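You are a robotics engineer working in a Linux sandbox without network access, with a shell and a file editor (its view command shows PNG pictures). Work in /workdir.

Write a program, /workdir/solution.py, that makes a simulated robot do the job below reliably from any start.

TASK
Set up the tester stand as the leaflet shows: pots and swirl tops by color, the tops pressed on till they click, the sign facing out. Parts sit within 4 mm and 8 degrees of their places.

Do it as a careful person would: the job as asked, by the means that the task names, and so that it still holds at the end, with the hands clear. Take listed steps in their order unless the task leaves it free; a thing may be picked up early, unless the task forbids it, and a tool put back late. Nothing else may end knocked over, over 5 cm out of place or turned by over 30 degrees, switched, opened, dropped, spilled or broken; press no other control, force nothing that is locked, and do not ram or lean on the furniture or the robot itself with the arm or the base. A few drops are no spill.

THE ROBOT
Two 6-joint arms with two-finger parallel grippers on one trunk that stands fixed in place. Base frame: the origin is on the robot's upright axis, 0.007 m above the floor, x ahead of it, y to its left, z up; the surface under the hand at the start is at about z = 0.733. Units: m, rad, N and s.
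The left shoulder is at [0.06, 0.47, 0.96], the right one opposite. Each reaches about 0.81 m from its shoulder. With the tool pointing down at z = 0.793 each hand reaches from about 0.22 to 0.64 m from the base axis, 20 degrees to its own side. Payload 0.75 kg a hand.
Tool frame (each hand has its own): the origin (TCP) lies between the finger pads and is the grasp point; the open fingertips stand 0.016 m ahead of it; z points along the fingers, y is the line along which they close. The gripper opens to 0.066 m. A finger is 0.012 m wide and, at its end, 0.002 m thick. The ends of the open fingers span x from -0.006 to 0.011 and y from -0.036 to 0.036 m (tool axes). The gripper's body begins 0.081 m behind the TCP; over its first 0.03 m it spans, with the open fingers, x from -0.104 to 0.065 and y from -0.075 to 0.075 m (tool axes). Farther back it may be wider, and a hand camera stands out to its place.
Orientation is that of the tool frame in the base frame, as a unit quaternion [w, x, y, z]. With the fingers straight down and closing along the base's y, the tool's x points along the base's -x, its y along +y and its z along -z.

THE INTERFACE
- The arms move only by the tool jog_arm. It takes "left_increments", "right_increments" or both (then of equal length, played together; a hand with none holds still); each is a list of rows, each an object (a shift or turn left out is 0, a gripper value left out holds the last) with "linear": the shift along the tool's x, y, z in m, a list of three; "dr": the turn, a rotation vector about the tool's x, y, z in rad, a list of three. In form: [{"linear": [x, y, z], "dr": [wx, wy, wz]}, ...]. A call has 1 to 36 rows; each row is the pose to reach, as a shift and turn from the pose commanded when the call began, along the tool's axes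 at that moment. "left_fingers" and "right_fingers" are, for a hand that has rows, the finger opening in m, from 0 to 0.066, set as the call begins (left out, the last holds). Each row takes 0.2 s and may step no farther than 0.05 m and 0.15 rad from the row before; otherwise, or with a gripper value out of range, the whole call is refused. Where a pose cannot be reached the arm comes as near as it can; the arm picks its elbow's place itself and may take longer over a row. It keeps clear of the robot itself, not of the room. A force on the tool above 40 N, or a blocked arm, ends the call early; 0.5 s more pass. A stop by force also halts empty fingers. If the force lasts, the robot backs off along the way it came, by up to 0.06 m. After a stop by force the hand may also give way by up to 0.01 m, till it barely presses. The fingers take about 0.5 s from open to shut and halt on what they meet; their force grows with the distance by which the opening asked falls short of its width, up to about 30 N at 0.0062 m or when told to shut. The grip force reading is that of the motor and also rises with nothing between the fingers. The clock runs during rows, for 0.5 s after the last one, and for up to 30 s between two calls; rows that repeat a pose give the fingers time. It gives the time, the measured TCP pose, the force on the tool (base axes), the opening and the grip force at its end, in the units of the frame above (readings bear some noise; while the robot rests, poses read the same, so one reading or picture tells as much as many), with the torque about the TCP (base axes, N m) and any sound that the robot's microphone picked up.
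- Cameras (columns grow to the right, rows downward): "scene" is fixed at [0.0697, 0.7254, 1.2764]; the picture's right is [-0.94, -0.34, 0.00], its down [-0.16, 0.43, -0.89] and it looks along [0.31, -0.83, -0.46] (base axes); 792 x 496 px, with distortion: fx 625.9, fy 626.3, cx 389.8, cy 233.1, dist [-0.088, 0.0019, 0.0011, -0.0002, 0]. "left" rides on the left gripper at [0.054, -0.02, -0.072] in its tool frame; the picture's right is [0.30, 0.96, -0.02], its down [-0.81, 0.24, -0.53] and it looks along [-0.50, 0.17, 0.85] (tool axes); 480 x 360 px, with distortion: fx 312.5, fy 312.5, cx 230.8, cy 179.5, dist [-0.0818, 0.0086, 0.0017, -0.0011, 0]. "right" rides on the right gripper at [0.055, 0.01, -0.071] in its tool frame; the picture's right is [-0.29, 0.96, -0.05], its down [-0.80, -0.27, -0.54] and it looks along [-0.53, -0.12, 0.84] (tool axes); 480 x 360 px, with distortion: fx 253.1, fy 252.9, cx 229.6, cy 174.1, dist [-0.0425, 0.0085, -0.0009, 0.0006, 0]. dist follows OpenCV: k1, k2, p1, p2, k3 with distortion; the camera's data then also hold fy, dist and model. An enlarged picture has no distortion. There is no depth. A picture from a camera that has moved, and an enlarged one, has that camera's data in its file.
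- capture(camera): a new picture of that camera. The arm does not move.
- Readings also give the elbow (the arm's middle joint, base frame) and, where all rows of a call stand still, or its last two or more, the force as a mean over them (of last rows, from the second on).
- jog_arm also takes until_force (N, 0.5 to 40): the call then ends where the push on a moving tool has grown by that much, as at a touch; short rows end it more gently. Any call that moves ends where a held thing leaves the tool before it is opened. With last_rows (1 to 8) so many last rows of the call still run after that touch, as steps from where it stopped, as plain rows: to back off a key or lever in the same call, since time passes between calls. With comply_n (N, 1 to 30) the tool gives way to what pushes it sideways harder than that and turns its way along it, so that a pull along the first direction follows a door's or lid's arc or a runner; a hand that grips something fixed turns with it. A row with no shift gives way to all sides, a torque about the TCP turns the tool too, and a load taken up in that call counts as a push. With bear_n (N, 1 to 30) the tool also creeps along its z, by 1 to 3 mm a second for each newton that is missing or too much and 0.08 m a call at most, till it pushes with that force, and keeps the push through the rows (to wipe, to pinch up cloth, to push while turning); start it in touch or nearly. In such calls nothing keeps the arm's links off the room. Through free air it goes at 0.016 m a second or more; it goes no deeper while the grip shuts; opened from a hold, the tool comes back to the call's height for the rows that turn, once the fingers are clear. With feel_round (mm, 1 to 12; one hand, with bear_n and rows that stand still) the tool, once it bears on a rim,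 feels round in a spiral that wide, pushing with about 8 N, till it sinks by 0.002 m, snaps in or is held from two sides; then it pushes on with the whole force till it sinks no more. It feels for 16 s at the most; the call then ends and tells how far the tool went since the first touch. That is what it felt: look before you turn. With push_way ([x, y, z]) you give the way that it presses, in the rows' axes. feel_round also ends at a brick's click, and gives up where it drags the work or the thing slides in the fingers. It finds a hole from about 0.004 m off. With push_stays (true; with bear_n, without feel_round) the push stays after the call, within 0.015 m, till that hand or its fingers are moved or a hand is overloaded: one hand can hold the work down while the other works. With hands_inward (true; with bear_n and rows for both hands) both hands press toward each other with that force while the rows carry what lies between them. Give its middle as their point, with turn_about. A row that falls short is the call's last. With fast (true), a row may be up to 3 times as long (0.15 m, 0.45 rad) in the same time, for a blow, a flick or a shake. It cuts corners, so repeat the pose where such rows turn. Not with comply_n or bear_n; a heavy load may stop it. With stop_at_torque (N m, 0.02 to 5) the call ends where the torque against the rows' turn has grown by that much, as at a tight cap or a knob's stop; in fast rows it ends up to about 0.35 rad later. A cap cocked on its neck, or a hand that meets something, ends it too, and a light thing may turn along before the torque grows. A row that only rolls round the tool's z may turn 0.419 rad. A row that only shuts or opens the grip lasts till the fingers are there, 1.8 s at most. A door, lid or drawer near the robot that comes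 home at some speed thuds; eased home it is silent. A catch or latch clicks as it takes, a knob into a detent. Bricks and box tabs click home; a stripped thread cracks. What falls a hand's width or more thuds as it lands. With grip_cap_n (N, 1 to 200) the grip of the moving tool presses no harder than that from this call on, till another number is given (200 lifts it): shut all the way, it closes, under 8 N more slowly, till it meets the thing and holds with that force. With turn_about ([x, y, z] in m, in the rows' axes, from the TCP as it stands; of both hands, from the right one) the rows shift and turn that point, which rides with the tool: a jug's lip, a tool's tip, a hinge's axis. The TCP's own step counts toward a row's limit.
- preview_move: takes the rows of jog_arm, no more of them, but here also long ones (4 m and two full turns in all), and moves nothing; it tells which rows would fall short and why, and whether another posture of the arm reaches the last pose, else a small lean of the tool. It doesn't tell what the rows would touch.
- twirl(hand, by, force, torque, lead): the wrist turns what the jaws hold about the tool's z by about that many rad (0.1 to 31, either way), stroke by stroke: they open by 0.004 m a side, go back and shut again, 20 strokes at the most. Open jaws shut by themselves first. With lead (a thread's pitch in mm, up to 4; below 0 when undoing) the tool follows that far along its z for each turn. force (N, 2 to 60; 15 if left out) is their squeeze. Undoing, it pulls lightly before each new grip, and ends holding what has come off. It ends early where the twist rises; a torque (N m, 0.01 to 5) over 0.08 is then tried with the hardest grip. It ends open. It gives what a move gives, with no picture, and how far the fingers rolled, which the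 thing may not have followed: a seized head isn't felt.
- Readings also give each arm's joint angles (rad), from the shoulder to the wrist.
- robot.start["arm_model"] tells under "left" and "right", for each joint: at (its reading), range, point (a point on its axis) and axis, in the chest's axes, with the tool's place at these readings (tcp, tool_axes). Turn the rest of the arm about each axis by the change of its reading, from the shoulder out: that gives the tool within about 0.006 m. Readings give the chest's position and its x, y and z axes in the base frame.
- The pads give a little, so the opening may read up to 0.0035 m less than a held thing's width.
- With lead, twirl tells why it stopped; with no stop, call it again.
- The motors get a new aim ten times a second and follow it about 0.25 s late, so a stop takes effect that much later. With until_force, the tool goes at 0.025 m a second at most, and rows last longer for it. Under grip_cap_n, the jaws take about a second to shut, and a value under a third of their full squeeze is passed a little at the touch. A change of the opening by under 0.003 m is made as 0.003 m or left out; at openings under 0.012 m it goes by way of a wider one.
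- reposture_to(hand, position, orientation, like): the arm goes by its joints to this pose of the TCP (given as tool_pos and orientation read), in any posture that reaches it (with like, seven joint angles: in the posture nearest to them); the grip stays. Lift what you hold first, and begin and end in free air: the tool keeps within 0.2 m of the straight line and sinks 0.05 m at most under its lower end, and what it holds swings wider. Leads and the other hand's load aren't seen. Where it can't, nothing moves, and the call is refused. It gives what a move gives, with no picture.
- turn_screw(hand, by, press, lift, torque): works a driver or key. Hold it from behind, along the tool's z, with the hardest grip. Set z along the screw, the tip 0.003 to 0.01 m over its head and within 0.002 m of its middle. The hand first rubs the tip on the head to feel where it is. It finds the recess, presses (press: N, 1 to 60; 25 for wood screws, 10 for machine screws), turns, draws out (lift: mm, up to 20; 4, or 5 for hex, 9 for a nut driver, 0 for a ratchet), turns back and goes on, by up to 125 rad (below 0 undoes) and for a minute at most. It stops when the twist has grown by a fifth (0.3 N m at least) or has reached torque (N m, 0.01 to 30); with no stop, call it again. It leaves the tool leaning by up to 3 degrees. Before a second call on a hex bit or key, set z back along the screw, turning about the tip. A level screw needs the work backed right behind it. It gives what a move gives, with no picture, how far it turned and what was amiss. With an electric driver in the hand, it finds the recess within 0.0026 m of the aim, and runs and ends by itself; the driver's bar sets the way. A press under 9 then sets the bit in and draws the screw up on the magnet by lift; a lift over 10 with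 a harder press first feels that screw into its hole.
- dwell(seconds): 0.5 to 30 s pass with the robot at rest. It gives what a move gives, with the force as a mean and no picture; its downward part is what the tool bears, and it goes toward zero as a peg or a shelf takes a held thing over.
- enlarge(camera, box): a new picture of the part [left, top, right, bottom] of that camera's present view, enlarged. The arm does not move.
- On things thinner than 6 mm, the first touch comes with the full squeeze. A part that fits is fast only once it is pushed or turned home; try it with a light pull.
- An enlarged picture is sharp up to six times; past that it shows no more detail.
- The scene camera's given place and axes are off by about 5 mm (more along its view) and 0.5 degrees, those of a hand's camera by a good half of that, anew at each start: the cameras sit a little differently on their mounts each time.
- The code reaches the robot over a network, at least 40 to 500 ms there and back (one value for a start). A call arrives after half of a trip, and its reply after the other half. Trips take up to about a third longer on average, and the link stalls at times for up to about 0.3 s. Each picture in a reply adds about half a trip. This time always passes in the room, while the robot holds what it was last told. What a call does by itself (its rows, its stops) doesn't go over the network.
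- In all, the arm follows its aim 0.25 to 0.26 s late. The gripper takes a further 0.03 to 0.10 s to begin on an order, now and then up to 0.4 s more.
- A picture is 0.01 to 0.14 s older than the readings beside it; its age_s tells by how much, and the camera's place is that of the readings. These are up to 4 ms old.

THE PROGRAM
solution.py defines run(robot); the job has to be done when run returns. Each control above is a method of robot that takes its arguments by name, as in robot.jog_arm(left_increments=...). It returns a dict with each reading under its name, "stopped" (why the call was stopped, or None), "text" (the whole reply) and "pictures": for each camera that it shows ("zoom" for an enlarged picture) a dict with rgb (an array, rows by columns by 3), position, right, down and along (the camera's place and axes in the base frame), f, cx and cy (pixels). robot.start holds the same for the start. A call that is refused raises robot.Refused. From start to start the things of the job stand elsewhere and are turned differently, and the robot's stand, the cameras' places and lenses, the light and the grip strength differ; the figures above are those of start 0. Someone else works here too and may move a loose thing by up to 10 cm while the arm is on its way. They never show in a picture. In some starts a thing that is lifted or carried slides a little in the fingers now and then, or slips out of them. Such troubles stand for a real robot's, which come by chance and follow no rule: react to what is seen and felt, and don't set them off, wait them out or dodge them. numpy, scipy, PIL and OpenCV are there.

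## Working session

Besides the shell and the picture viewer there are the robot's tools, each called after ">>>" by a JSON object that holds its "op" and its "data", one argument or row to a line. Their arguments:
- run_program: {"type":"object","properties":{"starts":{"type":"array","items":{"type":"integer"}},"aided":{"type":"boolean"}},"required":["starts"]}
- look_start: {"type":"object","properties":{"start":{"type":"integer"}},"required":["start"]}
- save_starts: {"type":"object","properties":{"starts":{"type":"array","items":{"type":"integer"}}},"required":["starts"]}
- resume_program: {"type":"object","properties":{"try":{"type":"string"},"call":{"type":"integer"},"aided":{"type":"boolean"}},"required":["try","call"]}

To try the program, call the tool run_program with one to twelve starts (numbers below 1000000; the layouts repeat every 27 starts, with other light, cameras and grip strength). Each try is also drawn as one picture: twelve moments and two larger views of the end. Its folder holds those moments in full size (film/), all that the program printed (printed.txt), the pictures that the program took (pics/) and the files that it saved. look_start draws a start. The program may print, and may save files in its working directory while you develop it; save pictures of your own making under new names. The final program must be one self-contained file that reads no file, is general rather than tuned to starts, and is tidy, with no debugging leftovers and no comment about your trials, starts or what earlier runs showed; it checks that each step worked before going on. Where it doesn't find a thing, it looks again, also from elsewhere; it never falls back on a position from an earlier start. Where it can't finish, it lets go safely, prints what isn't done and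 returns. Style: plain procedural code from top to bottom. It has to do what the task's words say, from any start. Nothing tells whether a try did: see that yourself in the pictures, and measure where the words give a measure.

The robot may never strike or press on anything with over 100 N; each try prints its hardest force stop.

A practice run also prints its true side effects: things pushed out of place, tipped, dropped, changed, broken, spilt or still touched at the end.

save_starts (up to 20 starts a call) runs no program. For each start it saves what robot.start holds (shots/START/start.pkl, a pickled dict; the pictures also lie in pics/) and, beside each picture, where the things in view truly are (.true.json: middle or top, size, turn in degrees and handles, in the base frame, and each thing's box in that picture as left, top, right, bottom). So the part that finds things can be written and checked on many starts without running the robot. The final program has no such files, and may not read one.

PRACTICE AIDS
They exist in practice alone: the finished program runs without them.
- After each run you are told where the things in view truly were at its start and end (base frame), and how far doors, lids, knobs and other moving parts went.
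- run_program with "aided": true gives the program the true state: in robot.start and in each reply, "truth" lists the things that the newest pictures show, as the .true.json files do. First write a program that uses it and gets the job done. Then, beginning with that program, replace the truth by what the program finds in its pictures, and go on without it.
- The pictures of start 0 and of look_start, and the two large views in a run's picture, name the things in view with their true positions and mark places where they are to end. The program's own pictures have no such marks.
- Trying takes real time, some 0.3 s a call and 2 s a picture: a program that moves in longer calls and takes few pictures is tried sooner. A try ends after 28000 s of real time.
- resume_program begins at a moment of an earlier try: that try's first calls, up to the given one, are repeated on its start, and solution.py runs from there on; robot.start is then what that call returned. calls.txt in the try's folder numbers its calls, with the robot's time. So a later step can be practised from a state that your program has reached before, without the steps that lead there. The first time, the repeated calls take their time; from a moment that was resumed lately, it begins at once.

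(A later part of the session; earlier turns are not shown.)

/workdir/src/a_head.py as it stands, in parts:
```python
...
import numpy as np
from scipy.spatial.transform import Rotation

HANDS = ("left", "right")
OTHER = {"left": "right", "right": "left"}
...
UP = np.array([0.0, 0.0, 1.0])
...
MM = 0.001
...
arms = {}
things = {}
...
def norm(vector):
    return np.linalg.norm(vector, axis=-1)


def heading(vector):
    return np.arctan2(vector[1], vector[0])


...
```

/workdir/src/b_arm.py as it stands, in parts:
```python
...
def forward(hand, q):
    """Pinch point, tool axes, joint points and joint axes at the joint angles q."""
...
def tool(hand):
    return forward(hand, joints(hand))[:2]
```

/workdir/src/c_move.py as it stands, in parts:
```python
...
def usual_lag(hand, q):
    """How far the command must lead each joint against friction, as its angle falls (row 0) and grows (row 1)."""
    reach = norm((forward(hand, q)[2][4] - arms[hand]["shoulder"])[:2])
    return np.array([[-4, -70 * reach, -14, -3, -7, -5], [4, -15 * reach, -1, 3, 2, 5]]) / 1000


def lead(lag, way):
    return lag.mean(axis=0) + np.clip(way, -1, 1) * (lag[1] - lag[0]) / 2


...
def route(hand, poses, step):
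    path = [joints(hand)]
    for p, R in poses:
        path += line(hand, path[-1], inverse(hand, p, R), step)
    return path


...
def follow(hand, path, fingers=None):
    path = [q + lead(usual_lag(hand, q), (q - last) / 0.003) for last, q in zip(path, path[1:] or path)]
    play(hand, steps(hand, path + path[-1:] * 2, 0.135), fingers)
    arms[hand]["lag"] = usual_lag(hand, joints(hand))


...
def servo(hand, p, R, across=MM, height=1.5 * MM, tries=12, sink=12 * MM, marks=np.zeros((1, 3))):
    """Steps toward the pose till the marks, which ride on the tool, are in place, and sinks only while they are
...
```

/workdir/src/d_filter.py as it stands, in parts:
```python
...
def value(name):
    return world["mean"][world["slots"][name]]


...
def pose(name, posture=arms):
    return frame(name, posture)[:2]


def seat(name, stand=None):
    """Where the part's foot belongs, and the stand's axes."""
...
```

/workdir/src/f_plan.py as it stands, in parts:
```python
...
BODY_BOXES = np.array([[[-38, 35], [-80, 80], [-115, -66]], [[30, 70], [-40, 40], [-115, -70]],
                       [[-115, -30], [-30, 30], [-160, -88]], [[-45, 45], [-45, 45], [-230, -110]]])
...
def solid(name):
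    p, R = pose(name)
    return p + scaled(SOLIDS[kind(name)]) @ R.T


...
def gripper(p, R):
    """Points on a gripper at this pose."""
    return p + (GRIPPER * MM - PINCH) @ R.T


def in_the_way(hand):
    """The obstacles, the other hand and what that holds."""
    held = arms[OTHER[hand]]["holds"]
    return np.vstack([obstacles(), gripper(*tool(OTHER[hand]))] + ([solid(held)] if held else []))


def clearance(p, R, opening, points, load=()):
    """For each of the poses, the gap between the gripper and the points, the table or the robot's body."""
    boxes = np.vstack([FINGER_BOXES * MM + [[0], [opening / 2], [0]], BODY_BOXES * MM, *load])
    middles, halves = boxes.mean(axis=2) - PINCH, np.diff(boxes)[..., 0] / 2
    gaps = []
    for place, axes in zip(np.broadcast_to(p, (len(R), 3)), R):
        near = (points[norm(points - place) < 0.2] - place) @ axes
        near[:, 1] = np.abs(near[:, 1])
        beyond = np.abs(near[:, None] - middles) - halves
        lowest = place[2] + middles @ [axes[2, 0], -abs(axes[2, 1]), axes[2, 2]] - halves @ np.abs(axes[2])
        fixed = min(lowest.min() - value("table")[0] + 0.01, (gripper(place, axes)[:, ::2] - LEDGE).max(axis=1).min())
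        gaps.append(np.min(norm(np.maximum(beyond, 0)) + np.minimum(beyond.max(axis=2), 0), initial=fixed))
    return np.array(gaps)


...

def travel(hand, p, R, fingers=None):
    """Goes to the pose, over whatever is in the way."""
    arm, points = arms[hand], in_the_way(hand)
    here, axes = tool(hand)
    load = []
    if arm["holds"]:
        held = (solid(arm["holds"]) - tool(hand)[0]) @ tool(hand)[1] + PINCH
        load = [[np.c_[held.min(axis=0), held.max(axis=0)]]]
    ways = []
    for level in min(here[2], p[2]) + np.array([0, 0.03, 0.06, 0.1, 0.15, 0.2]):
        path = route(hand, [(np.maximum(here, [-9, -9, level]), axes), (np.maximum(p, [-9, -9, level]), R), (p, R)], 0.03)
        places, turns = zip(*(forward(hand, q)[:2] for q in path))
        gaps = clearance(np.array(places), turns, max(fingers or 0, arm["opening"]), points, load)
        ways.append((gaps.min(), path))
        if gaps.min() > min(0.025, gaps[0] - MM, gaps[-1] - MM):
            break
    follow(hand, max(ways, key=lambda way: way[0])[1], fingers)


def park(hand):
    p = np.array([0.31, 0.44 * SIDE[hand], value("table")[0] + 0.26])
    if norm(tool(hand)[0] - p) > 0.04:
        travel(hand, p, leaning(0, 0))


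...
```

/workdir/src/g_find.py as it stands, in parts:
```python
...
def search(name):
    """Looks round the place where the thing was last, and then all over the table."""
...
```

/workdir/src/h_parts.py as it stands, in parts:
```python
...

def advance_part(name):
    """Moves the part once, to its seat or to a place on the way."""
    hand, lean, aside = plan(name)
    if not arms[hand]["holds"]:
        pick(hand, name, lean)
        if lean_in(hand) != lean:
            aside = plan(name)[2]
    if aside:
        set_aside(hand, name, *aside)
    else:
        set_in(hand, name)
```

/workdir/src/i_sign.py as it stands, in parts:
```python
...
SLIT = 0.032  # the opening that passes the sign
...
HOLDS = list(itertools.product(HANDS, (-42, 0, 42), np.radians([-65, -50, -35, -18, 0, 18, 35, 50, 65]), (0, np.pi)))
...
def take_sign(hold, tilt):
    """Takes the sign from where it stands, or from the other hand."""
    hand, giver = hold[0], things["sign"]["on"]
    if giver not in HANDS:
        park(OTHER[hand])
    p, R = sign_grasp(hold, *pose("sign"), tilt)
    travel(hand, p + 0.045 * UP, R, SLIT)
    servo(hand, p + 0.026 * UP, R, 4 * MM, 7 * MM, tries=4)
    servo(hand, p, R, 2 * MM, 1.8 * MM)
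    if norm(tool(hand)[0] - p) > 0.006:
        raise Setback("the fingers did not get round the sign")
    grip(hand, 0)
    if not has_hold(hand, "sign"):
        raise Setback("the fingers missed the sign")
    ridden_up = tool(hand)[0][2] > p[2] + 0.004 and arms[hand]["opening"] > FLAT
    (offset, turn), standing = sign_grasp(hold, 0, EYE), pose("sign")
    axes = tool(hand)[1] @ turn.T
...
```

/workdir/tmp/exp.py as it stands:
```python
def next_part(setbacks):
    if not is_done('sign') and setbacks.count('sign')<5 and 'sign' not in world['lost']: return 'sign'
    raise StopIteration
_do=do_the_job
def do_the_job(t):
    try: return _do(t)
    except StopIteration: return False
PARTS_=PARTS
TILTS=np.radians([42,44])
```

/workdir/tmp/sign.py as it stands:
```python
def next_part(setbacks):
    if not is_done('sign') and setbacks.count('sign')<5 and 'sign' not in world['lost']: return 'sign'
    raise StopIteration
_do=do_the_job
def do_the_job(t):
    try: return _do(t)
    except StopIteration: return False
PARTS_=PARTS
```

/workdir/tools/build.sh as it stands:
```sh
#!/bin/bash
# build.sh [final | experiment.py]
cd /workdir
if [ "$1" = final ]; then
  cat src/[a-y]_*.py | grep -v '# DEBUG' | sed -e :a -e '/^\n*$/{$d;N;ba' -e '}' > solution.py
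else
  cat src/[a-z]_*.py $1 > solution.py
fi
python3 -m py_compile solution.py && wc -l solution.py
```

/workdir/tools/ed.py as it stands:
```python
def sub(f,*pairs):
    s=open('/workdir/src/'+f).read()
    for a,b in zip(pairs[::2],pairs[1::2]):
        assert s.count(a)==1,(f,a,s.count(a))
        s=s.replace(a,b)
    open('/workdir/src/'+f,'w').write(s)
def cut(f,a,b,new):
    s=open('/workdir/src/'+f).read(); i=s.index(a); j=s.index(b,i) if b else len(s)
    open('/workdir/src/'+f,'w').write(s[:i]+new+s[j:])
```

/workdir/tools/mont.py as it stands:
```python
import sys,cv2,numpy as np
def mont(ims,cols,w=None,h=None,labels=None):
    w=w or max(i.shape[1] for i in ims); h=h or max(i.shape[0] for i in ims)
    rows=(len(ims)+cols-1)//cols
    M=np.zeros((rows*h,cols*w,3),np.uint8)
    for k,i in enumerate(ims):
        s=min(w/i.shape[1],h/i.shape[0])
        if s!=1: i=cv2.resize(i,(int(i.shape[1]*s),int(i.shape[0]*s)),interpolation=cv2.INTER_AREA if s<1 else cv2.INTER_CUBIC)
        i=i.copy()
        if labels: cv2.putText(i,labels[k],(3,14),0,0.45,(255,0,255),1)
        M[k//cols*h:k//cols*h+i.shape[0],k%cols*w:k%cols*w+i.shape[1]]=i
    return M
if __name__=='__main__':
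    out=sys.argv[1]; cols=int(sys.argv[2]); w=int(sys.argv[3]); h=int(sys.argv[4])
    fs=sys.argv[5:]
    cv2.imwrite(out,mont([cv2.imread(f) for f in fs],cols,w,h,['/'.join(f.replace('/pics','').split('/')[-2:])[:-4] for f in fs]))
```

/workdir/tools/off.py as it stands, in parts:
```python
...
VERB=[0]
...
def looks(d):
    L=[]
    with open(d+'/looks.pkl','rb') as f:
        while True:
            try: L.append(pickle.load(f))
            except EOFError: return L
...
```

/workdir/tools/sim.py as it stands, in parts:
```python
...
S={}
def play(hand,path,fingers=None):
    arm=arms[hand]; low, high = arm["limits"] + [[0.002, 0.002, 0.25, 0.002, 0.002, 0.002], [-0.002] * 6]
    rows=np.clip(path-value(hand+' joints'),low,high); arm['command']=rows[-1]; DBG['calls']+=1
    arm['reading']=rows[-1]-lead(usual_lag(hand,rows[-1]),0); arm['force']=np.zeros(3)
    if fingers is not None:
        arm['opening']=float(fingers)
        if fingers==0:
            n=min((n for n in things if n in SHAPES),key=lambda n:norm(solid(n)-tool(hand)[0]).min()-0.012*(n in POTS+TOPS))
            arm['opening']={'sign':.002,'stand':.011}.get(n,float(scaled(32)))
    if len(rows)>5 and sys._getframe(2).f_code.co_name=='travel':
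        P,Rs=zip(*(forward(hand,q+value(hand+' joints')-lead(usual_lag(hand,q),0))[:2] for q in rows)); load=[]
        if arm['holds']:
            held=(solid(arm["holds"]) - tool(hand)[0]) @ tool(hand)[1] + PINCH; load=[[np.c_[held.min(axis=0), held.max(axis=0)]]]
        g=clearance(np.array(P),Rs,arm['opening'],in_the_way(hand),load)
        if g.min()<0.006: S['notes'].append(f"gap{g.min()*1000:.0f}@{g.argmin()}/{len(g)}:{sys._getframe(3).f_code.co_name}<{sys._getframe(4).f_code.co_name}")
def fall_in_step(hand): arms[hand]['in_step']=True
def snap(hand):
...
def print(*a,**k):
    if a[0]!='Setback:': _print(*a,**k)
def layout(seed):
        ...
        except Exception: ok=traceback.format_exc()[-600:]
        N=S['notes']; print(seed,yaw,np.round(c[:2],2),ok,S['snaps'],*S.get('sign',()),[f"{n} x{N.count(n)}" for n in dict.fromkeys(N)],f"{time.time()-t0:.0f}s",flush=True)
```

```bash
cd /workdir && cat > tmp/e1.py <<'E'
exec(open('/workdir/tools/ed.py').read())
sub('f_plan.py','def clearance(p, R, opening, points, load=()):','def clearance(p, R, opening, points):',', BODY_BOXES * MM, *load])',', BODY_BOXES * MM])')
cut('f_plan.py','def travel(','def park','''def travel(hand, p, R, fingers=None):
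    """Goes to the pose, over whatever is in the way."""
    arm, points, (here, axes), ways = arms[hand], in_the_way(hand), tool(hand), []
    for level in min(here[2], p[2]) + np.array([0, 0.03, 0.06, 0.1, 0.15, 0.2]):
        path = route(hand, [(np.maximum(here, [-9, -9, level]), axes), (np.maximum(p, [-9, -9, level]), R), (p, R)], 0.03)
        places, turns = map(np.array, zip(*(forward(hand, q)[:2] for q in path)))
        gaps = clearance(places, turns, max(fingers or 0, arm["opening"]), points)
        if arm["holds"]:
            load = places[:, None] + (solid(arm["holds"]) - here) @ axes @ turns.swapaxes(1, 2)
            gaps = np.minimum(gaps, np.minimum(KDTree(points).query(load)[0], load[..., 2] - value("table")).min(axis=1))
        ways.append((gaps.min(), path))
        if gaps.min() > min(0.025, gaps[0] - MM, gaps[-1] - MM):
            break
    follow(hand, max(ways, key=lambda way: way[0])[1], fingers)


''')
sub('a_head.py','from scipy.spatial.transform','from scipy.spatial import KDTree\nfrom scipy.spatial.transform')
s=open('/workdir/tools/sim.py').read()
a=s.index("        if arm['holds']:\n"); b=s.index("        if g.min()<0.006")
s=s[:a]+'''        P,Rs=np.array(P),np.array(Rs); g=clearance(P,Rs,arm['opening'],in_the_way(hand))
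        if arm['holds']:
            load=P[:,None]+(solid(arm['holds'])-tool(hand)[0])@tool(hand)[1]@Rs.swapaxes(1,2); g=np.minimum(g,KDTree(in_the_way(hand)).query(load)[0].min(axis=1)-.004)
'''+s[b:]
s=s.replace("N=S['notes']; print(seed","N=S['notes']\n        if N or ok is not True or VERB[0]: print(seed")
open('/workdir/tools/sim.py','w').write(s)
E
python3 tmp/e1.py; export OMP_NUM_THREADS=1 OPENBLAS_NUM_THREADS=1; (timeout 550 python3 tools/sim.py $(seq 0 2 50) > tmp/o1.txt 2>&1 &  timeout 550 python3 tools/sim.py $(seq 1 2 51) > tmp/o2.txt 2>&1; wait); cat tmp/o1.txt tmp/o2.txt | sort -n | sed -e "s/'//g" -e 's/advance_//g' -e 's/take [0-9.]* rest [0-9.]*//' | cut -c1-200 | head -24
```

```text
0 0 [ 0.5  -0.06] True 69 22 [(right, 42, 0, 0), (left, -42, -50, 3)]  [gap5@57/60:slot_in<sign x1] 15s
2 74 [ 0.44 -0.05] True 58 8 [(right, 0, 0, 0)]  [gap5@37/40:slot_in<sign x1] 9s
3 111 [ 0.41 -0.06] True 76 8 [(right, 0, 35, 0)]  [gap6@43/46:slot_in<sign x1] 16s
4 148 [ 0.55 -0.01] True 61 38 [(right, 0, 0, 3), (left, 42, 65, 3)]  [gap4@20/23:take_sign<sign x1] 12s
6 222 [ 0.48 -0.04] True 61 2 [(right, 0, 18, 3)]  [gap5@7/10:slot_in<sign x1] 9s
10 10 [ 0.55 -0.07] True 69 18 [(right, 0, -18, 0)]  [drag x1] 13s
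13 121 [0.53 0.06] True 71 26 [(right, -42, 18, 3), (left, 42, 65, 3)]  [gap3@21/24:take_sign<sign x1] 15s
15 195 [0.51 0.05] False 184 [red top [28.  1.] x3, gap-6@14/17:pick<part x1, the red top is not where it was x10, gap1@0/12:aim<search x3, red top [30.  1.] x2, gap-6@16/19:pick<part x1, gap-8@15/21:
17 269 [ 0.53 -0.08] True 69 4 [(right, 0, 35, 0)]  [gap4@10/13:slot_in<sign x1] 15s
18 306 [0.46 0.03] True 63 18 [(right, 0, 0, 0), (left, -42, -65, 0)]  [gap4@20/23:take_sign<sign x1] 13s
20 20 [ 0.44 -0.02] True 64 26 [(right, 42, 18, 0), (left, -42, -35, 3)]  [gap6@53/56:slot_in<sign x1] 13s
21 57 [0.52 0.01] True 69 12 [(right, 0, 0, 3), (left, 42, 65, 3), (right, -42, -35, 0)]  [gap4@20/23:take_sign<sign x1, gap5@35/38:slot_in<sign x1] 17s
24 168 [ 0.45 -0.03] True 60 6 [(right, 0, 18, 3)]  [gap6@12/15:slot_in<sign x1] 10s
26 242 [ 0.48 -0.06] True 65 36 [(right, 0, 18, 3)]  [gap5@7/10:slot_in<sign x1] 11s
27 279 [ 0.51 -0.05] True 71 22 [(right, 0, 0, 0), (left, -42, -65, 3)]  [red pot [25.  3.] x1, gap6@19/22:take_sign<sign x1, gap4@14/17:slot_in<sign x1] 17s
28 316 [0.53 0.07] True 65 0 [(right, 42, 50, 0), (left, -42, -35, 0)]  [gap5@10/13:slot_in<sign x1] 13s
30 30 [ 0.44 -0.02] True 66 10 [(right, 0, -18, 0)]  [gap5@30/33:slot_in<sign x1] 11s
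35 215 [ 0.45 -0.02] True 61 16 [(right, 42, 35, 3)]  [gap6@9/12:slot_in<sign x1] 10s
36 252 [ 0.43 -0.03] True 62 12 [(right, 0, 18, 3)]  [gap5@7/10:slot_in<sign x1] 13s
37 289 [0.51 0.02] True 83 0 [(right, 42, 35, 0), (left, -42, -35, 0)]  [gap4@9/12:slot_in<sign x1] 22s
38 326 [ 0.48 -0.06] True 68 24 [(right, 0, 0, 0), (left, -42, -65, 0)]  [gap2@21/24:take_sign<sign x1, gap4@18/21:slot_in<sign x1] 15s
39 3 [ 0.48 -0.  ] True 66 14 [(right, 42, 18, 0), (left, -42, -35, 3)]  [gap6@56/59:slot_in<sign x1] 13s
40 40 [0.51 0.03] True 72 14 [(right, 0, 0, 3), (left, 42, 65, 3), (right, -42, -35, 0)]  [gap4@20/23:take_sign<sign x1, gap4@34/37:slot_in<sign x1] 17s
41 77 [0.55 0.04] True 84 20 [(right, 0, 0, 3), (left, 42, 65, 0)]  [gap6@19/22:take_sign<sign x1] 24s
```

```bash
cd /workdir && cat > tmp/e1.py <<'E'
exec(open('/workdir/tools/ed.py').read())
sub('f_plan.py','''        path = route(hand, [(np.maximum(here, [-9, -9, level]), axes), (np.maximum(p, [-9, -9, level]), R), (p, R)], 0.03)
''','''        corners = [(np.maximum(here, [-9, -9, level]), axes), (np.maximum(p, [-9, -9, level]), R), (p, R)]
        path = route(hand, corners, 0.02 if arm["holds"] else 0.03)
''')
sub('i_sign.py','''    travel(hand, p + 0.045 * UP, R, SLIT)
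    servo(hand, p + 0.026 * UP, R, 4 * MM, 7 * MM, tries=4)
''','''    back = pose("sign")[1] @ [0.7 * np.sin(hold[2]), 0, 1]
    travel(hand, p + 0.045 * back, R, SLIT)
    servo(hand, p + 0.026 * back, R, 4 * MM, 7 * MM, tries=4)
''')
s=open('/workdir/tools/sim.py').read()
s=s.replace("def fall_in_step","""    elif sys._getframe(2).f_code.co_name!='travel':
        P,Rs=map(np.array,zip(*(forward(hand,q+value(hand+' joints')-lead(usual_lag(hand,q),0))[:2] for q in rows))); g=clearance(P,Rs,arm['opening'],gripper(*tool(OTHER[hand])))
        if g.min()<0.012: S['notes'].append(f"HANDS{g.min()*1000:.0f}:{sys._getframe(2).f_code.co_name}")
def fall_in_step""")
open('/workdir/tools/sim.py','w').write(s)
E
python3 tmp/e1.py; export OMP_NUM_THREADS=1 OPENBLAS_NUM_THREADS=1; (timeout 550 python3 tools/sim.py 0 4 12 18 28 38 40 > tmp/o1.txt 2>&1 &  timeout 550 python3 tools/sim.py 11 13 21 23 27 41 > tmp/o2.txt 2>&1; wait); cat tmp/o1.txt tmp/o2.txt | sort -n | sed -e "s/'//g" -e 's/advance_//g' -e 's/take [0-9.]* rest [0-9.]*//' | cut -c1-200 | head -14
cat > tmp/t2.py <<'E'
__name__='x'
exec(open('/workdir/tools/sim.py').read())
layout(15); print(pose('red top')[0],pose('sign')[0],np.degrees(heading(pose('sign')[1][:,0])))
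E
python3 tmp/t2.py
```

```text
0 0 [ 0.5  -0.06] True 69 22 [(right, 42, 0, 0), (left, -42, -50, 3)]  [HANDS10:pick x5, HANDS9:pick x2, HANDS12:pick x2, HANDS11:pick x3, gap5@58/61:slot_in<sign x1] 17s
4 148 [ 0.55 -0.01] True 61 38 [(right, 0, 0, 3), (left, 42, 65, 3)]  [HANDS8:pick x4, HANDS12:pick x3, HANDS9:pick x3, HANDS11:pick x2, HANDS10:step_back x1] 13s
11 47 [ 0.42 -0.01] True 64 18 [(right, 42, 50, 3), (left, -42, 0, 3)]  [HANDS12:pick x7] 15s
12 84 [0.44 0.08] True 69 20 [(right, 42, 50, 3), (left, -42, 0, 3)]  [HANDS12:pick x5, HANDS8:pick x1, HANDS11:pick x6] 17s
13 121 [0.53 0.06] True 71 26 [(right, -42, 18, 3), (left, 42, 65, 3)]  [HANDS12:pick x1, HANDS10:pick x3, HANDS8:pick x1, HANDS9:pick x2, HANDS11:pick x6, HANDS8:take_sign x1, HANDS10:step_back x1] 1
18 306 [0.46 0.03] True 63 18 [(right, 0, 0, 0), (left, -42, -65, 0)]  [HANDS12:pick x5, HANDS11:pick x5, HANDS10:step_back x1] 14s
21 57 [0.52 0.01] True 69 12 [(right, 0, 0, 3), (left, 42, 65, 3), (right, -42, -35, 0)]  [HANDS10:pick x4, HANDS8:pick x1, HANDS9:pick x1, HANDS12:pick x7, HANDS11:pick x9, HANDS12:move x1, HANDS10:s
23 131 [0.51 0.02] True 70 10 [(right, -42, 0, 3), (left, 42, 65, 3)]  [HANDS11:pick x11, HANDS12:pick x7, HANDS9:pick x1, HANDS10:pick x1] 17s
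27 279 [ 0.51 -0.05] True 71 22 [(right, 0, 0, 0), (left, -42, -65, 3)]  [HANDS10:pick x5, HANDS11:pick x7, HANDS12:pick x3, red pot [25.  3.] x1, HANDS11:move x1, gap4@15/18:slot_in<sign x1] 19s
28 316 [0.53 0.07] True 65 0 [(right, 42, 50, 0), (left, -42, -35, 0)]  [HANDS12:pick x7, HANDS9:pick x3, HANDS11:pick x3, HANDS8:pick x3, HANDS10:pick x6, gap5@11/14:slot_in<sign x1] 15s
38 326 [ 0.48 -0.06] True 68 24 [(right, 0, 0, 0), (left, -42, -65, 0)]  [HANDS10:set_aside x4, HANDS11:set_aside x2, HANDS10:let_go x2, HANDS11:step_back x2, HANDS10:pick x6, HANDS8:pick x1, HANDS9:p
40 40 [0.51 0.03] True 72 14 [(right, 0, 0, 3), (left, 42, 65, 3), (right, -42, -35, 0)]  [HANDS10:pick x2, HANDS12:pick x2, HANDS11:pick x3, HANDS10:step_back x1, gap4@35/38:slot_in<sign x1] 20s
41 77 [0.55 0.04] True 84 20 [(right, 0, 0, 3), (left, 42, 65, 0)]  [HANDS11:pick x6, HANDS9:pick x1, HANDS12:pick x3, HANDS10:pick x1, HANDS12:move x1] 23sTraceback (most recent call last):
  File "/workdir/tmp/t2.py", line 3, in <module>
    layout(15); print(pose('red top')[0],pose('sign')[0],np.degrees(heading(pose('sign')[1][:,0])))
                ~~~~~^^^^^^^^^^^^^^^^^^^^^^^^^^^^^^^^^^^^^^^^^^^^^^^^^^^^^^^^^^^^^^^^^^^^^^^^^^^^^^
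  File "<string>", line 57, in print
ValueError: The truth value of an array with more than one element is ambiguous. Use a.any() or a.all()
```

```bash
cd /workdir && sed -i "s/if a\[0\]!='Setback:'/if str(a[0])!='Setback:'/; s/if g.min()<0.012: S/if g.min()<0.007: S/; s/if g.min()<0.006: S/if g.min()<0.003: S/" tools/sim.py; python3 tmp/t2.py; V=1 timeout 100 python3 tools/sim.py 15 2>&1 | grep -E "red top" | head -4 | cut -c1-200
```

```text
[ 0.669 -0.317  0.747] [ 0.63  -0.336  0.753] -84.85208228898807
plan red top ('right', np.float64(0.9599310885968813)) 7 [ 0.38  -0.12   0.747] [28.148  1.195] 38.263392604674245
look red top err[322.3, -378.6, -0.4] tilt 0.0/0 (old) False 0.00 chi-1; []
SETBACK red top the red top is not where it was
guesses red top []
```

```bash
cd /workdir && cat tmp/sign.py > tmp/exp.py; cat >> tmp/exp.py <<'E'
_hc=hold_costs
def hold_costs(foot,axes,tilt=0):
    c=_hc(foot,axes,tilt)
    yaw=np.degrees(heading(pose('stand')[1][:,0]))
    if norm(foot-seat('sign')[0])<1e-6:
        if abs(yaw-35)<5: return c+[0 if h[0]=='right' and h[1]==-42 else 100 for h in HOLDS]
        return c+[0 if h[0]=='left' and abs(h[2])>1.1 else 100 for h in HOLDS]
    if things['sign']['on']=='table' and norm(foot-pose('sign')[0])<1e-6: return c+[0 if h[1]==0 else 100 for h in HOLDS]
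    return c
E
tools/build.sh tmp/exp.py
```

```text
1718 solution.py
```

>>> {"op": "run_program", "data": {
  "starts": [85,65,66],
  "aided": true
}}

```text
start 85: the program ran to its end; ended at 196 s after 87 calls; force stops 0; side effects: none; picture: runs/029_start85/film.png
truly, at the start (base frame, m): tester stand middle [0.533, -0.005, 0.77], turned -84.0 degrees; red tester pot middle [0.382, -0.276, 0.761], turned 53.0 degrees; orange tester pot middle [0.491, 0.231, 0.761], turned -104.0 degrees; yellow tester pot middle [0.371, -0.165, 0.761], turned 83.0 degrees; green tester pot middle [0.424, 0.113, 0.761], turned -129.0 degrees; blue tester pot middle [0.521, -0.295, 0.761], turned -90.0 degrees; tester sign middle [0.681, -0.236, 0.805], turned -72.0 degrees; red swirl top middle [0.497, -0.213, 0.766], turned -59.0 degrees; orange swirl top middle [0.629, 0.166, 0.766], turned 66.0 degrees; yellow swirl top middle [0.616, 0.27, 0.766], turned 101.0 degrees; green swirl top middle [0.565, -0.35, 0.766], turned 20.0 degrees; blue swirl top middle [0.413, 0.185, 0.766], turned -73.0 degrees; shelf divider middle [0.445, -0.457, 0.779], turned -91.0 degrees; glue stick pack middle [0.546, -0.43, 0.793], turned -78.0 degrees; shelf divider middle [0.444, -0.499, 0.779], turned -91.0 degrees; leaflet middle [0.79, 0.078, 0.888], turned -88.0 degrees
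truly, at the end (base frame, m): tester stand middle [0.533, -0.005, 0.77], turned -84.0 degrees; red tester pot middle [0.382, -0.276, 0.761], turned 53.0 degrees; orange tester pot middle [0.491, 0.231, 0.761], turned -104.0 degrees; yellow tester pot middle [0.371, -0.165, 0.761], turned 83.0 degrees; green tester pot middle [0.424, 0.113, 0.761], turned -129.0 degrees; blue tester pot middle [0.521, -0.295, 0.761], turned -90.0 degrees; tester sign middle [0.574, -0.001, 0.824], turned -84.0 degrees; red swirl top middle [0.497, -0.213, 0.766], turned -59.0 degrees; orange swirl top middle [0.629, 0.166, 0.766], turned 66.0 degrees; yellow swirl top middle [0.616, 0.27, 0.766], turned 101.0 degrees; green swirl top middle [0.565, -0.35, 0.766], turned 20.0 degrees; blue swirl top middle [0.413, 0.185, 0.766], turned -73.0 degrees; shelf divider middle [0.445, -0.457, 0.779], turned -91.0 degrees; shelf divider middle [0.444, -0.499, 0.779], turned -91.0 degrees; shelf divider middle [0.443, -0.541, 0.779], turned -91.0 degrees; glue stick pack middle [0.546, -0.43, 0.793], turned -78.0 degrees
Not done: red pot, orange pot, yellow pot, green pot, blue pot, red top, orange top, yellow top, green top, blue top

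start 65: the program ran to its end; ended at 194 s after 85 calls; force stops 0; side effects: none; picture: runs/029_start65/film.png
truly, at the start (base frame, m): tester stand middle [0.465, 0.084, 0.758], turned 136.0 degrees; red tester pot middle [0.554, -0.308, 0.748], turned 21.0 degrees; orange tester pot middle [0.446, -0.135, 0.748], turned 0.0 degrees; yellow tester pot middle [0.627, 0.338, 0.748], turned -78.0 degrees; green tester pot middle [0.544, 0.23, 0.748], turned -60.0 degrees; blue tester pot middle [0.521, 0.354, 0.748], turned 39.0 degrees; tester sign middle [0.671, -0.273, 0.797], turned -97.0 degrees; red swirl top middle [0.538, -0.189, 0.754], turned 100.0 degrees; orange swirl top middle [0.304, -0.156, 0.754], turned 95.0 degrees; yellow swirl top middle [0.56, 0.302, 0.754], turned -106.0 degrees; green swirl top middle [0.602, -0.229, 0.754], turned -146.0 degrees; blue swirl top middle [0.708, 0.41, 0.754], turned -88.0 degrees
truly, at the end (base frame, m): tester stand middle [0.465, 0.084, 0.758], turned 136.0 degrees; red tester pot middle [0.554, -0.308, 0.748], turned 21.0 degrees; orange tester pot middle [0.446, -0.135, 0.748], turned 0.0 degrees; yellow tester pot middle [0.627, 0.338, 0.748], turned -78.0 degrees; blue tester pot middle [0.521, 0.354, 0.748], turned 39.0 degrees; tester sign middle [0.434, 0.052, 0.819], turned 136.0 degrees; red swirl top middle [0.538, -0.189, 0.754], turned 100.0 degrees; orange swirl top middle [0.304, -0.156, 0.754], turned 95.0 degrees; yellow swirl top middle [0.56, 0.302, 0.754], turned -106.0 degrees; green swirl top middle [0.602, -0.229, 0.754], turned -146.0 degrees; blue swirl top middle [0.708, 0.41, 0.754], turned -88.0 degrees; shelf divider middle [0.427, -0.444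, 0.766], turned -97.0 degrees; shelf divider middle [0.421, -0.487, 0.766], turned -97.0 degrees; shelf divider middle [0.415, -0.53, 0.766], turned -97.0 degrees; glue stick pack middle [0.548, -0.449, 0.781], turned -95.0 degrees; tape pack middle [0.516, -0.558, 0.776], turned -69.0 degrees
Not done: red pot, orange pot, yellow pot, green pot, blue pot, red top, orange top, yellow top, green top, blue top

start 66: the program ran to its end; ended at 107 s after 49 calls; force stops 0; side effects: try card was dropped, not set down; picture: runs/029_start66/film.png
truly, at the start (base frame, m): tester stand middle [0.447, 0.03, 0.754], turned 35.0 degrees; red tester pot middle [0.575, -0.287, 0.744], turned -172.0 degrees; orange tester pot middle [0.397, 0.205, 0.744], turned 120.0 degrees; yellow tester pot middle [0.497, -0.38, 0.744], turned 44.0 degrees; green tester pot middle [0.648, 0.107, 0.744], turned 16.0 degrees; blue tester pot middle [0.295, -0.2, 0.744], turned -14.0 degrees; tester sign middle [0.73, -0.255, 0.79], turned -75.0 degrees; red swirl top middle [0.501, 0.223, 0.75], turned 108.0 degrees; orange swirl top middle [0.462, -0.327, 0.75], turned 145.0 degrees; yellow swirl top middle [0.239, 0.174, 0.75], turned -140.0 degrees; green swirl top middle [0.313, 0.155, 0.75], turned -23.0 degrees; blue swirl top middle [0.5, -0.233, 0.75], turned -91.0 degrees; shelf divider middle [0.568, -0.508, 0.762], turned -75.0 degrees; glue stick pack middle [0.657, -0.447, 0.774], turned -109.0 degrees
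truly, at the end (base frame, m): tester stand middle [0.447, 0.03, 0.754], turned 35.0 degrees; red tester pot middle [0.575, -0.287, 0.744], turned -172.0 degrees; orange tester pot middle [0.397, 0.205, 0.744], turned 120.0 degrees; yellow tester pot middle [0.497, -0.38, 0.744], turned 44.0 degrees; green tester pot middle [0.648, 0.107, 0.744], turned 16.0 degrees; blue tester pot middle [0.295, -0.2, 0.744], turned -14.0 degrees; tester sign middle [0.252, -0.102, 0.733], turned -53.0 degrees; red swirl top middle [0.501, 0.223, 0.75], turned 108.0 degrees; orange swirl top middle [0.462, -0.327, 0.75], turned 145.0 degrees; yellow swirl top middle [0.239, 0.174, 0.75], turned -140.0 degrees; green swirl top middle [0.313, 0.155, 0.75], turned -23.0 degrees; blue swirl top middle [0.5, -0.233, 0.75], turned -91.0 degrees; shelf divider middle [0.568, -0.508, 0.762], turned -75.0 degrees; shelf divider middle [0.572, -0.54, 0.762], turned -74.0 degrees; shelf divider middle [0.597, -0.569, 0.762], turned -66.0 degrees; glue stick pack middle [0.657, -0.447, 0.774], turned -109.0 degrees
Setback: the right arm was stopped: stopped in row 21 (right hand): the held thing left the tool; the commanded pose is now the measured one
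Not done: red pot, orange pot, yellow pot, green pot, blue pot, red top, orange top, yellow top, green top, blue top, sign
```

```bash
cd /workdir && for s in 85 65; do grep -h -E "plan sign|pinch|FAIL" runs/029_start$s/out.txt | cut -c1-110; done; tail -n +14 runs/029_start66/out.txt | cut -c1-170; tail -12 runs/029_start66/moves.txt | cut -c1-170
```

```text
[83 #34] plan sign 24 [('right', 0, 18, 3), ('left', -42, -65, 3)] take 22.0 rest 13.8
[115 #51] pinch on sign [True, True] [ 0.694 -1.55  94.406] 15.894593035011388 sign err[6.5, 3.6, -1.3] tilt 3
[120 #52] plan sign 0 [('right', 0, 18, 3), ('left', -42, -65, 3)] take 0.0 rest 13.8
[158 #69] pinch on sign [True, True] [-43.217  -0.99   89.874] -63.49094217265138 sign err[4.1, 5.1, -1.0] til
[164 #70] plan sign 0 [('left', -42, -65, 3)] take 0.0 rest 3.7
[75 #32] plan sign 16 [('right', 0, 0, 3), ('left', 42, 65, 3)] take 9.3 rest 12.4
[104 #48] pinch on sign [True, True] [ 1.244 -0.545 88.387] 0.0 sign err[-5.8, 2.3, -2.4] tilt 28.3/28 yaw0.6
[108 #49] plan sign 0 [('right', 0, 0, 3), ('left', 42, 65, 3)] take 0.0 rest 12.4
[158 #68] pinch on sign [True, True] [41.846 -0.497 86.944] 62.4772533592172 sign err[-7.8, 3.1, -2.2] tilt 66
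[163 #69] plan sign 0 [('left', 42, 65, 3)] take 0.0 rest 1.8
[73 #32] look sign err[0.3, -0.1, -2.0] tilt 0.5/1 yaw0.4 True 0.84 chi3; []
[76 #34] look sign err[0.2, 0.1, -2.1] tilt 0.6/1 yaw0.3 True 0.86 chi3; []
[76 #34] plan sign 32 [('right', 0, 0, 3), ('left', 42, 65, 3), ('right', -42, -18, 0)] take 38.4 rest 19.7
[83 #36] servo ok 1 [-0.2  1.1  0.7] turn [ 0.4 -0.5  0.2] F [2.4 0.3 0.9]
[87 #39] servo ok 3 [-1.   0.1 -1.1] turn [ 0.4 -0.8 -0.1] F [ 6.6  1.9 -1.5]
[88 #40] pull [3. 0.] [ 1.  -0.9  0.6] [-6.2 -1.2  4.4] 0.0091 31.0
[90 #41] pull [3.  6.6] [0.8 0.2 7.2] [-9.1 -2.6 -3.1] 0.009 31.0
[91 #42] pull [1.7 9. ] [ 1.4 -1.5  9.6] [-3.1 -0.1 -2.4] 0.0085 31.0
[92 #43] pull [ 1.9 11.6] [ 1.4 -4.3 12.1] [-1.9 -0.3 -2.2] 0.0077 30.0
[93 #44] pull [ 2.1 16.2] [ 1.7 -9.7 16.4] [-1.5 -1.2 -4.4] 0.0062 29.0
[94 #45] pull [ 1.5 28.4] [  2.7 -23.2  26.5] [9.3 2.7 0.1] 0.0019 26.0
[102 #47] EVENT right {'stopped': 'stopped in row 21 (right hand): the held thing left the tool; the commanded pose is now the measured one', 'heard': 'thud'}
[102 #47] SETBACK sign the right arm was stopped: stopped in row 21 (right hand): the held thing left the tool; the commanded pose is now the measured one
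38 85.3 right [ 729.5 -255.7  825. ] [  3. -18.  -2.  -1. -12.  -3.] [-5.5 -1.2  1. ] 0.032 0.0 [ 0.32  1.35  0.28 -0.03  1.   -1.5 ]
39 86.9 right [ 731.5 -255.   828.5] [  3. -40.  -9.  -1.  -1.   2.] [ 6.6  1.9 -1.5] 0.032 0.1 [ 0.32  1.34  0.3  -0.03  0.98 -1.5 ]
40 88.4 right [ 729.9 -256.1  828.1] [  0. -19. -20.   2.  -3.  -5.] [-6.2 -1.2  4.4] 0.0091 28.0 [ 0.32  1.33  0.31 -0.04  0.98 -1.5 ]
41 90.0 right [ 731.1 -255.6  834.6] [ -2. -43. -29.  -2. -23.  -8.] [-9.1 -2.6 -3.1] 0.009 27.7 [ 0.32  1.33  0.3  -0.04  0.99 -1.49]
42 91.1 right [ 729.6 -256.6  837.1] [ -2. -52. -18.   1. -11.  -7.] [-3.1 -0.1 -2.4] 0.0085 27.9 [ 0.32  1.32  0.29 -0.04  1.01 -1.49]
43 92.0 right [ 726.9 -257.4  839.6] [ -2. -56. -10.   1. -17.  -7.] [-1.9 -0.3 -2.2] 0.0077 28.5 [ 0.32  1.32  0.28 -0.04  1.03 -1.49]
44 93.1 right [ 721.8 -259.1  843.9] [ -2. -48. -21.   4.  -3.  -8.] [-1.5 -1.2 -4.4] 0.0062 27.7 [ 0.32  1.31  0.29 -0.04  1.06 -1.49]
45 94.5 right [ 709.2 -263.6  854.1] [ -1. -38. -13.   7.   6.  -9.] [9.3 2.7 0.1] 0.0019 27.8 [ 0.32  1.26  0.33 -0.04  1.12 -1.49]
46 96.6 right [ 666.  -274.4  881. ] [  6. -40.  -5.  -2.  -4.   5.] [7.2 2.6 0.1] 0.0019 27.8 [ 0.33  0.97  0.79 -0.05  0.95 -1.47]
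47 102.1 right [360.3 -99.7 982.9] [  3. -31.  -7.   4.   2.   6.] [-0.4 -0.3  0.1] 0.0 22.1 [ 0.68  0.66  1.02  0.49  1.55 -0.19]
48 103.0 right [ 360.1 -100.3  978. ] [ 1. -9. -3.  0. -0.  0.] [-0.2 -0.5  1.1] 0.0 21.4 [ 0.68  0.66  1.02  0.49  1.55 -0.19]
49 106.5 right [ 312.  -440.   990.3] [ -7. -21.  -1.   1.   2.   5.] [2.6 0.9 1.4] 0.0 21.8 [ 0.12 -0.12  1.89 -0.    1.37  0.12]
```

View /workdir/runs/029_start66/film.png

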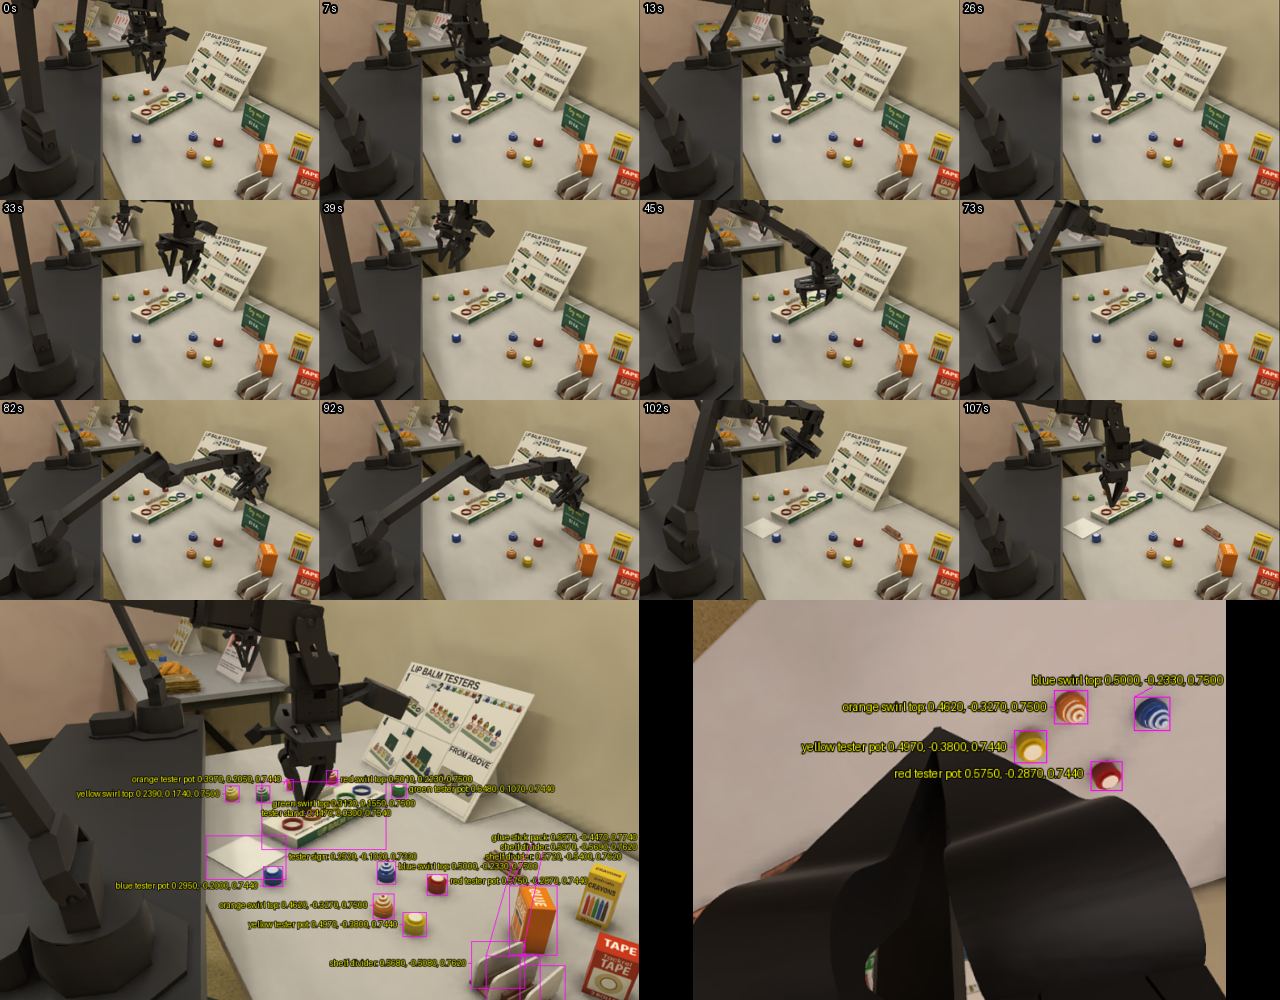

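```bash
cd /workdir; cat > tmp/t2.py <<'E'
exec(open('/workdir/tools/off.py').read())
n=0
for d in sorted(glob.glob('runs/02[25678]_*')+glob.glob('runs/019_*')):
    last=None
    for l in looks(d):
        for a,k in((arms,'arms'),(things,'things'),(world,'world')): a.clear(); a.update(l[k])
        cur=None
        for h in HANDS:
            nm=arms[h]['holds']; t=l['truth'].get(nm)
            if nm and t and t['call']==l['call']:
                p,R=tool(h); cur=(h,nm,R.T@(t['centre']-p)*1000,R)
        if cur and last and cur[:2]==last[:2]:
            n+=1; dd=cur[3]@(cur[2]-last[2])
            if norm(dd)>(2.2 if cur[1]!='sign' else 3): print(d[5:],l['call'],cur[:2],np.round(dd,1))
        last=cur
print(n)
E
python3 tmp/t2.py | tail -20; grep -h "left the tool" runs/*/out.txt | grep EVENT | wc -l;  grep "left the tool" runs/*/out.txt | grep EVENT | sed -e 's/runs.//; s/out.txt//; s/the held.*one//' | cut -c1-140
```

```text
027_start54 104 ('left', 'green pot') [ 2.8  0.8 -0.5]
027_start54 145 ('left', 'blue pot') [ 1.4  1.7 -2.1]
027_start54 165 ('left', 'blue pot') [ 2.1  1.6 -0.7]
027_start54 232 ('left', 'green top') [ 3.1  2.8 -1.3]
027_start54 384 ('right', 'blue top') [3.4 3.7 1.9]
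027_start54 402 ('right', 'blue top') [ 0.7 -2.5 -0.1]
027_start58 65 ('left', 'orange pot') [-6.5 -2.7  3.2]
027_start58 84 ('left', 'orange pot') [-5.6 -5.6 -4.2]
027_start58 136 ('left', 'green pot') [-6.2 -3.9  3. ]
027_start58 154 ('left', 'green pot') [-7.2 -7.6 -5. ]
027_start58 197 ('left', 'orange top') [-0.3 -5.2  5. ]
027_start58 277 ('left', 'green top') [ -5.4 -11.3  -0.2]
027_start58 296 ('left', 'green top') [-1.6 -4.9 -4.4]
027_start58 315 ('left', 'green top') [-3.9 -1.3  0.6]
027_start59 91 ('right', 'blue pot') [-0.8  0.3  3. ]
027_start59 111 ('right', 'blue pot') [-2.1  2.8  1.2]
027_start59 157 ('left', 'blue top') [-2.6  1.3 -1.5]
028_start66 54 ('right', 'sign') [ 3.5 -0.4 -0.5]
028_start93 54 ('right', 'sign') [ 4.1 -0.3 -0.2]
515
17
012_start7/:[100 #47] EVENT right {'stopped': 'stopped in row 5 (right hand): '}
014_start7/:[94 #43] EVENT right {'stopped': 'stopped in row 4 (right hand): '}
015_start12/:[92 #41] EVENT right {'stopped': 'stopped in row 5 (right hand): '}
015_start7/:[93 #42] EVENT right {'stopped': 'stopped in row 12 (right hand): '}
016_start12/:[86 #39] EVENT right {'stopped': 'stopped in row 9 (right hand): '}
017_start3/:[112 #60] EVENT right {'stopped': 'stopped in row 2 (right hand): '}
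025_start30/:[307 #207] EVENT right {'stopped': 'stopped in row 2 (right hand): '}
025_start30/:[329 #221] EVENT right {'stopped': 'stopped in row 12 (right hand): '}
025_start30/:[352 #237] EVENT right {'stopped': 'stopped in row 3 (right hand): '}
025_start30/:[376 #254] EVENT right {'stopped': 'stopped in row 6 (right hand): '}
025_start30/:[638 #429] EVENT right {'stopped': 'stopped in row 5 (right hand): '}
025_start30/:[663 #447] EVENT right {'stopped': 'stopped in row 3 (right hand): '}
025_start30/:[690 #465] EVENT right {'stopped': 'stopped in row 3 (right hand): '}
025_start37/:[297 #201] EVENT right {'stopped': 'stopped in row 1 (right hand): '}
025_start39/:[413 #291] EVENT left {'stopped': 'stopped in row 32 (left hand): '}
026_start34/:[255 #159] EVENT right {'stopped': 'stopped in row 5 (right hand): '}
029_start66/:[102 #47] EVENT right {'stopped': 'stopped in row 21 (right hand): ', 'heard': 'thud'}
```

```bash
cd /workdir && python3 tmp/t2.py | grep -v 027_ | sed -e 's/[][]/ /g' | awk 'NF>5 && ($NF>1.5 || $NF<-1.5)' | head -20; cat > tmp/t3.py <<'E'
import glob,re
for d in sorted(glob.glob('runs/01[89]_*')+glob.glob('runs/02*')):
    tilt=None; P=[]
    for l in open(d+'/out.txt'):
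        m=re.search(r'plan sign (\d+) \[\((.*?)\)',l)
        if m and tilt is None: tilt=m[1]+' '+m[2][9:]
        m=re.search(r'pull \[(.*?)\] \[(.*?)\] \[(.*?)\] (\S+)',l)
        if m: P.append((float(m[1].split()[1]),float(m[4])*1000,float(m[2].split()[2])))
        m=re.search(r'pinch on sign.*\[([^\[]*?)\] [-\d.]+ sign',l)
        if m and P and int(tilt.split()[0])>=12:
            print(d[5:],tilt,'z0',P[0][2],'bite %.1f'%(105-float(m[1].split()[2])),*[f"{a:.0f}/{b:.1f}" for a,b,_ in P[-4:]]); break
E
python3 tmp/t3.py
```

```text
019_start1 185 ('left', 'red pot')   7.1 -3.   3.5 
019_start1 381 ('right', 'blue top')  -2.4 -2.9  2.8 
019_start1 414 ('right', 'blue top')  -4.4 -2.9  2.1 
019_start1 599 ('right', 'blue top')   0.5 -4.2 -2.9 
019_start2 72 ('right', 'orange pot')   1.1  1.6 -4.6 
019_start2 163 ('left', 'red top')  -2.2 -0.6 -2.9 
019_start2 168 ('left', 'red top')  0.5 0.6 3.5 
019_start2 173 ('left', 'red top')  -2.2 -0.9 -2.7 
019_start2 178 ('left', 'red top')  0.5 0.6 3.4 
019_start2 182 ('left', 'red top')  -2.  -0.3 -3.1 
019_start2 208 ('left', 'red top')  -2.1 -1.9  3.6 
019_start2 238 ('left', 'red top')  -2.2 -0.1 -2.9 
019_start2 243 ('left', 'red top')   0.3 -2.5  3.4 
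019_start2 383 ('left', 'red top')  -1.7  3.6 -3.6 
019_start2 388 ('left', 'red top')  -4.   0.5  3.5 
019_start2 392 ('left', 'red top')   0.1  2.4 -3.6 
019_start2 418 ('left', 'red top')  -3.5 -1.   3.6 
019_start2 423 ('left', 'red top')  -1.5  4.3 -2.7 
019_start2 428 ('left', 'red top')  -2.4 -2.2  3.  
019_start2 454 ('left', 'red top')  -1.5  4.4 -3.5 
019_start3 16 42, 18, 0 z0 0.1 bite 10.8 10/3.5 14/2.8 20/2.1 27/2.1
019_start6 14 0, 18, 3 z0 -0.4 bite 14.7 10/3.5 14/2.4 22/2.1 26/2.1
022_start2 24 42, 18, 3 z0 0.1 bite 9.1 5/6.8 5/6.8 14/7.1 34/1.9
022_start5 14 -42, 0, 0 z0 0.1 bite 13.5 11/3.5 14/2.0 16/1.8 22/1.8Traceback (most recent call last):
  File "/workdir/tmp/t3.py", line 4, in <module>
    for l in open(d+'/out.txt'):
             ~~~~^^^^^^^^^^^^^^
FileNotFoundError: [Errno 2] No such file or directory: 'runs/023_start1/out.txt'
```

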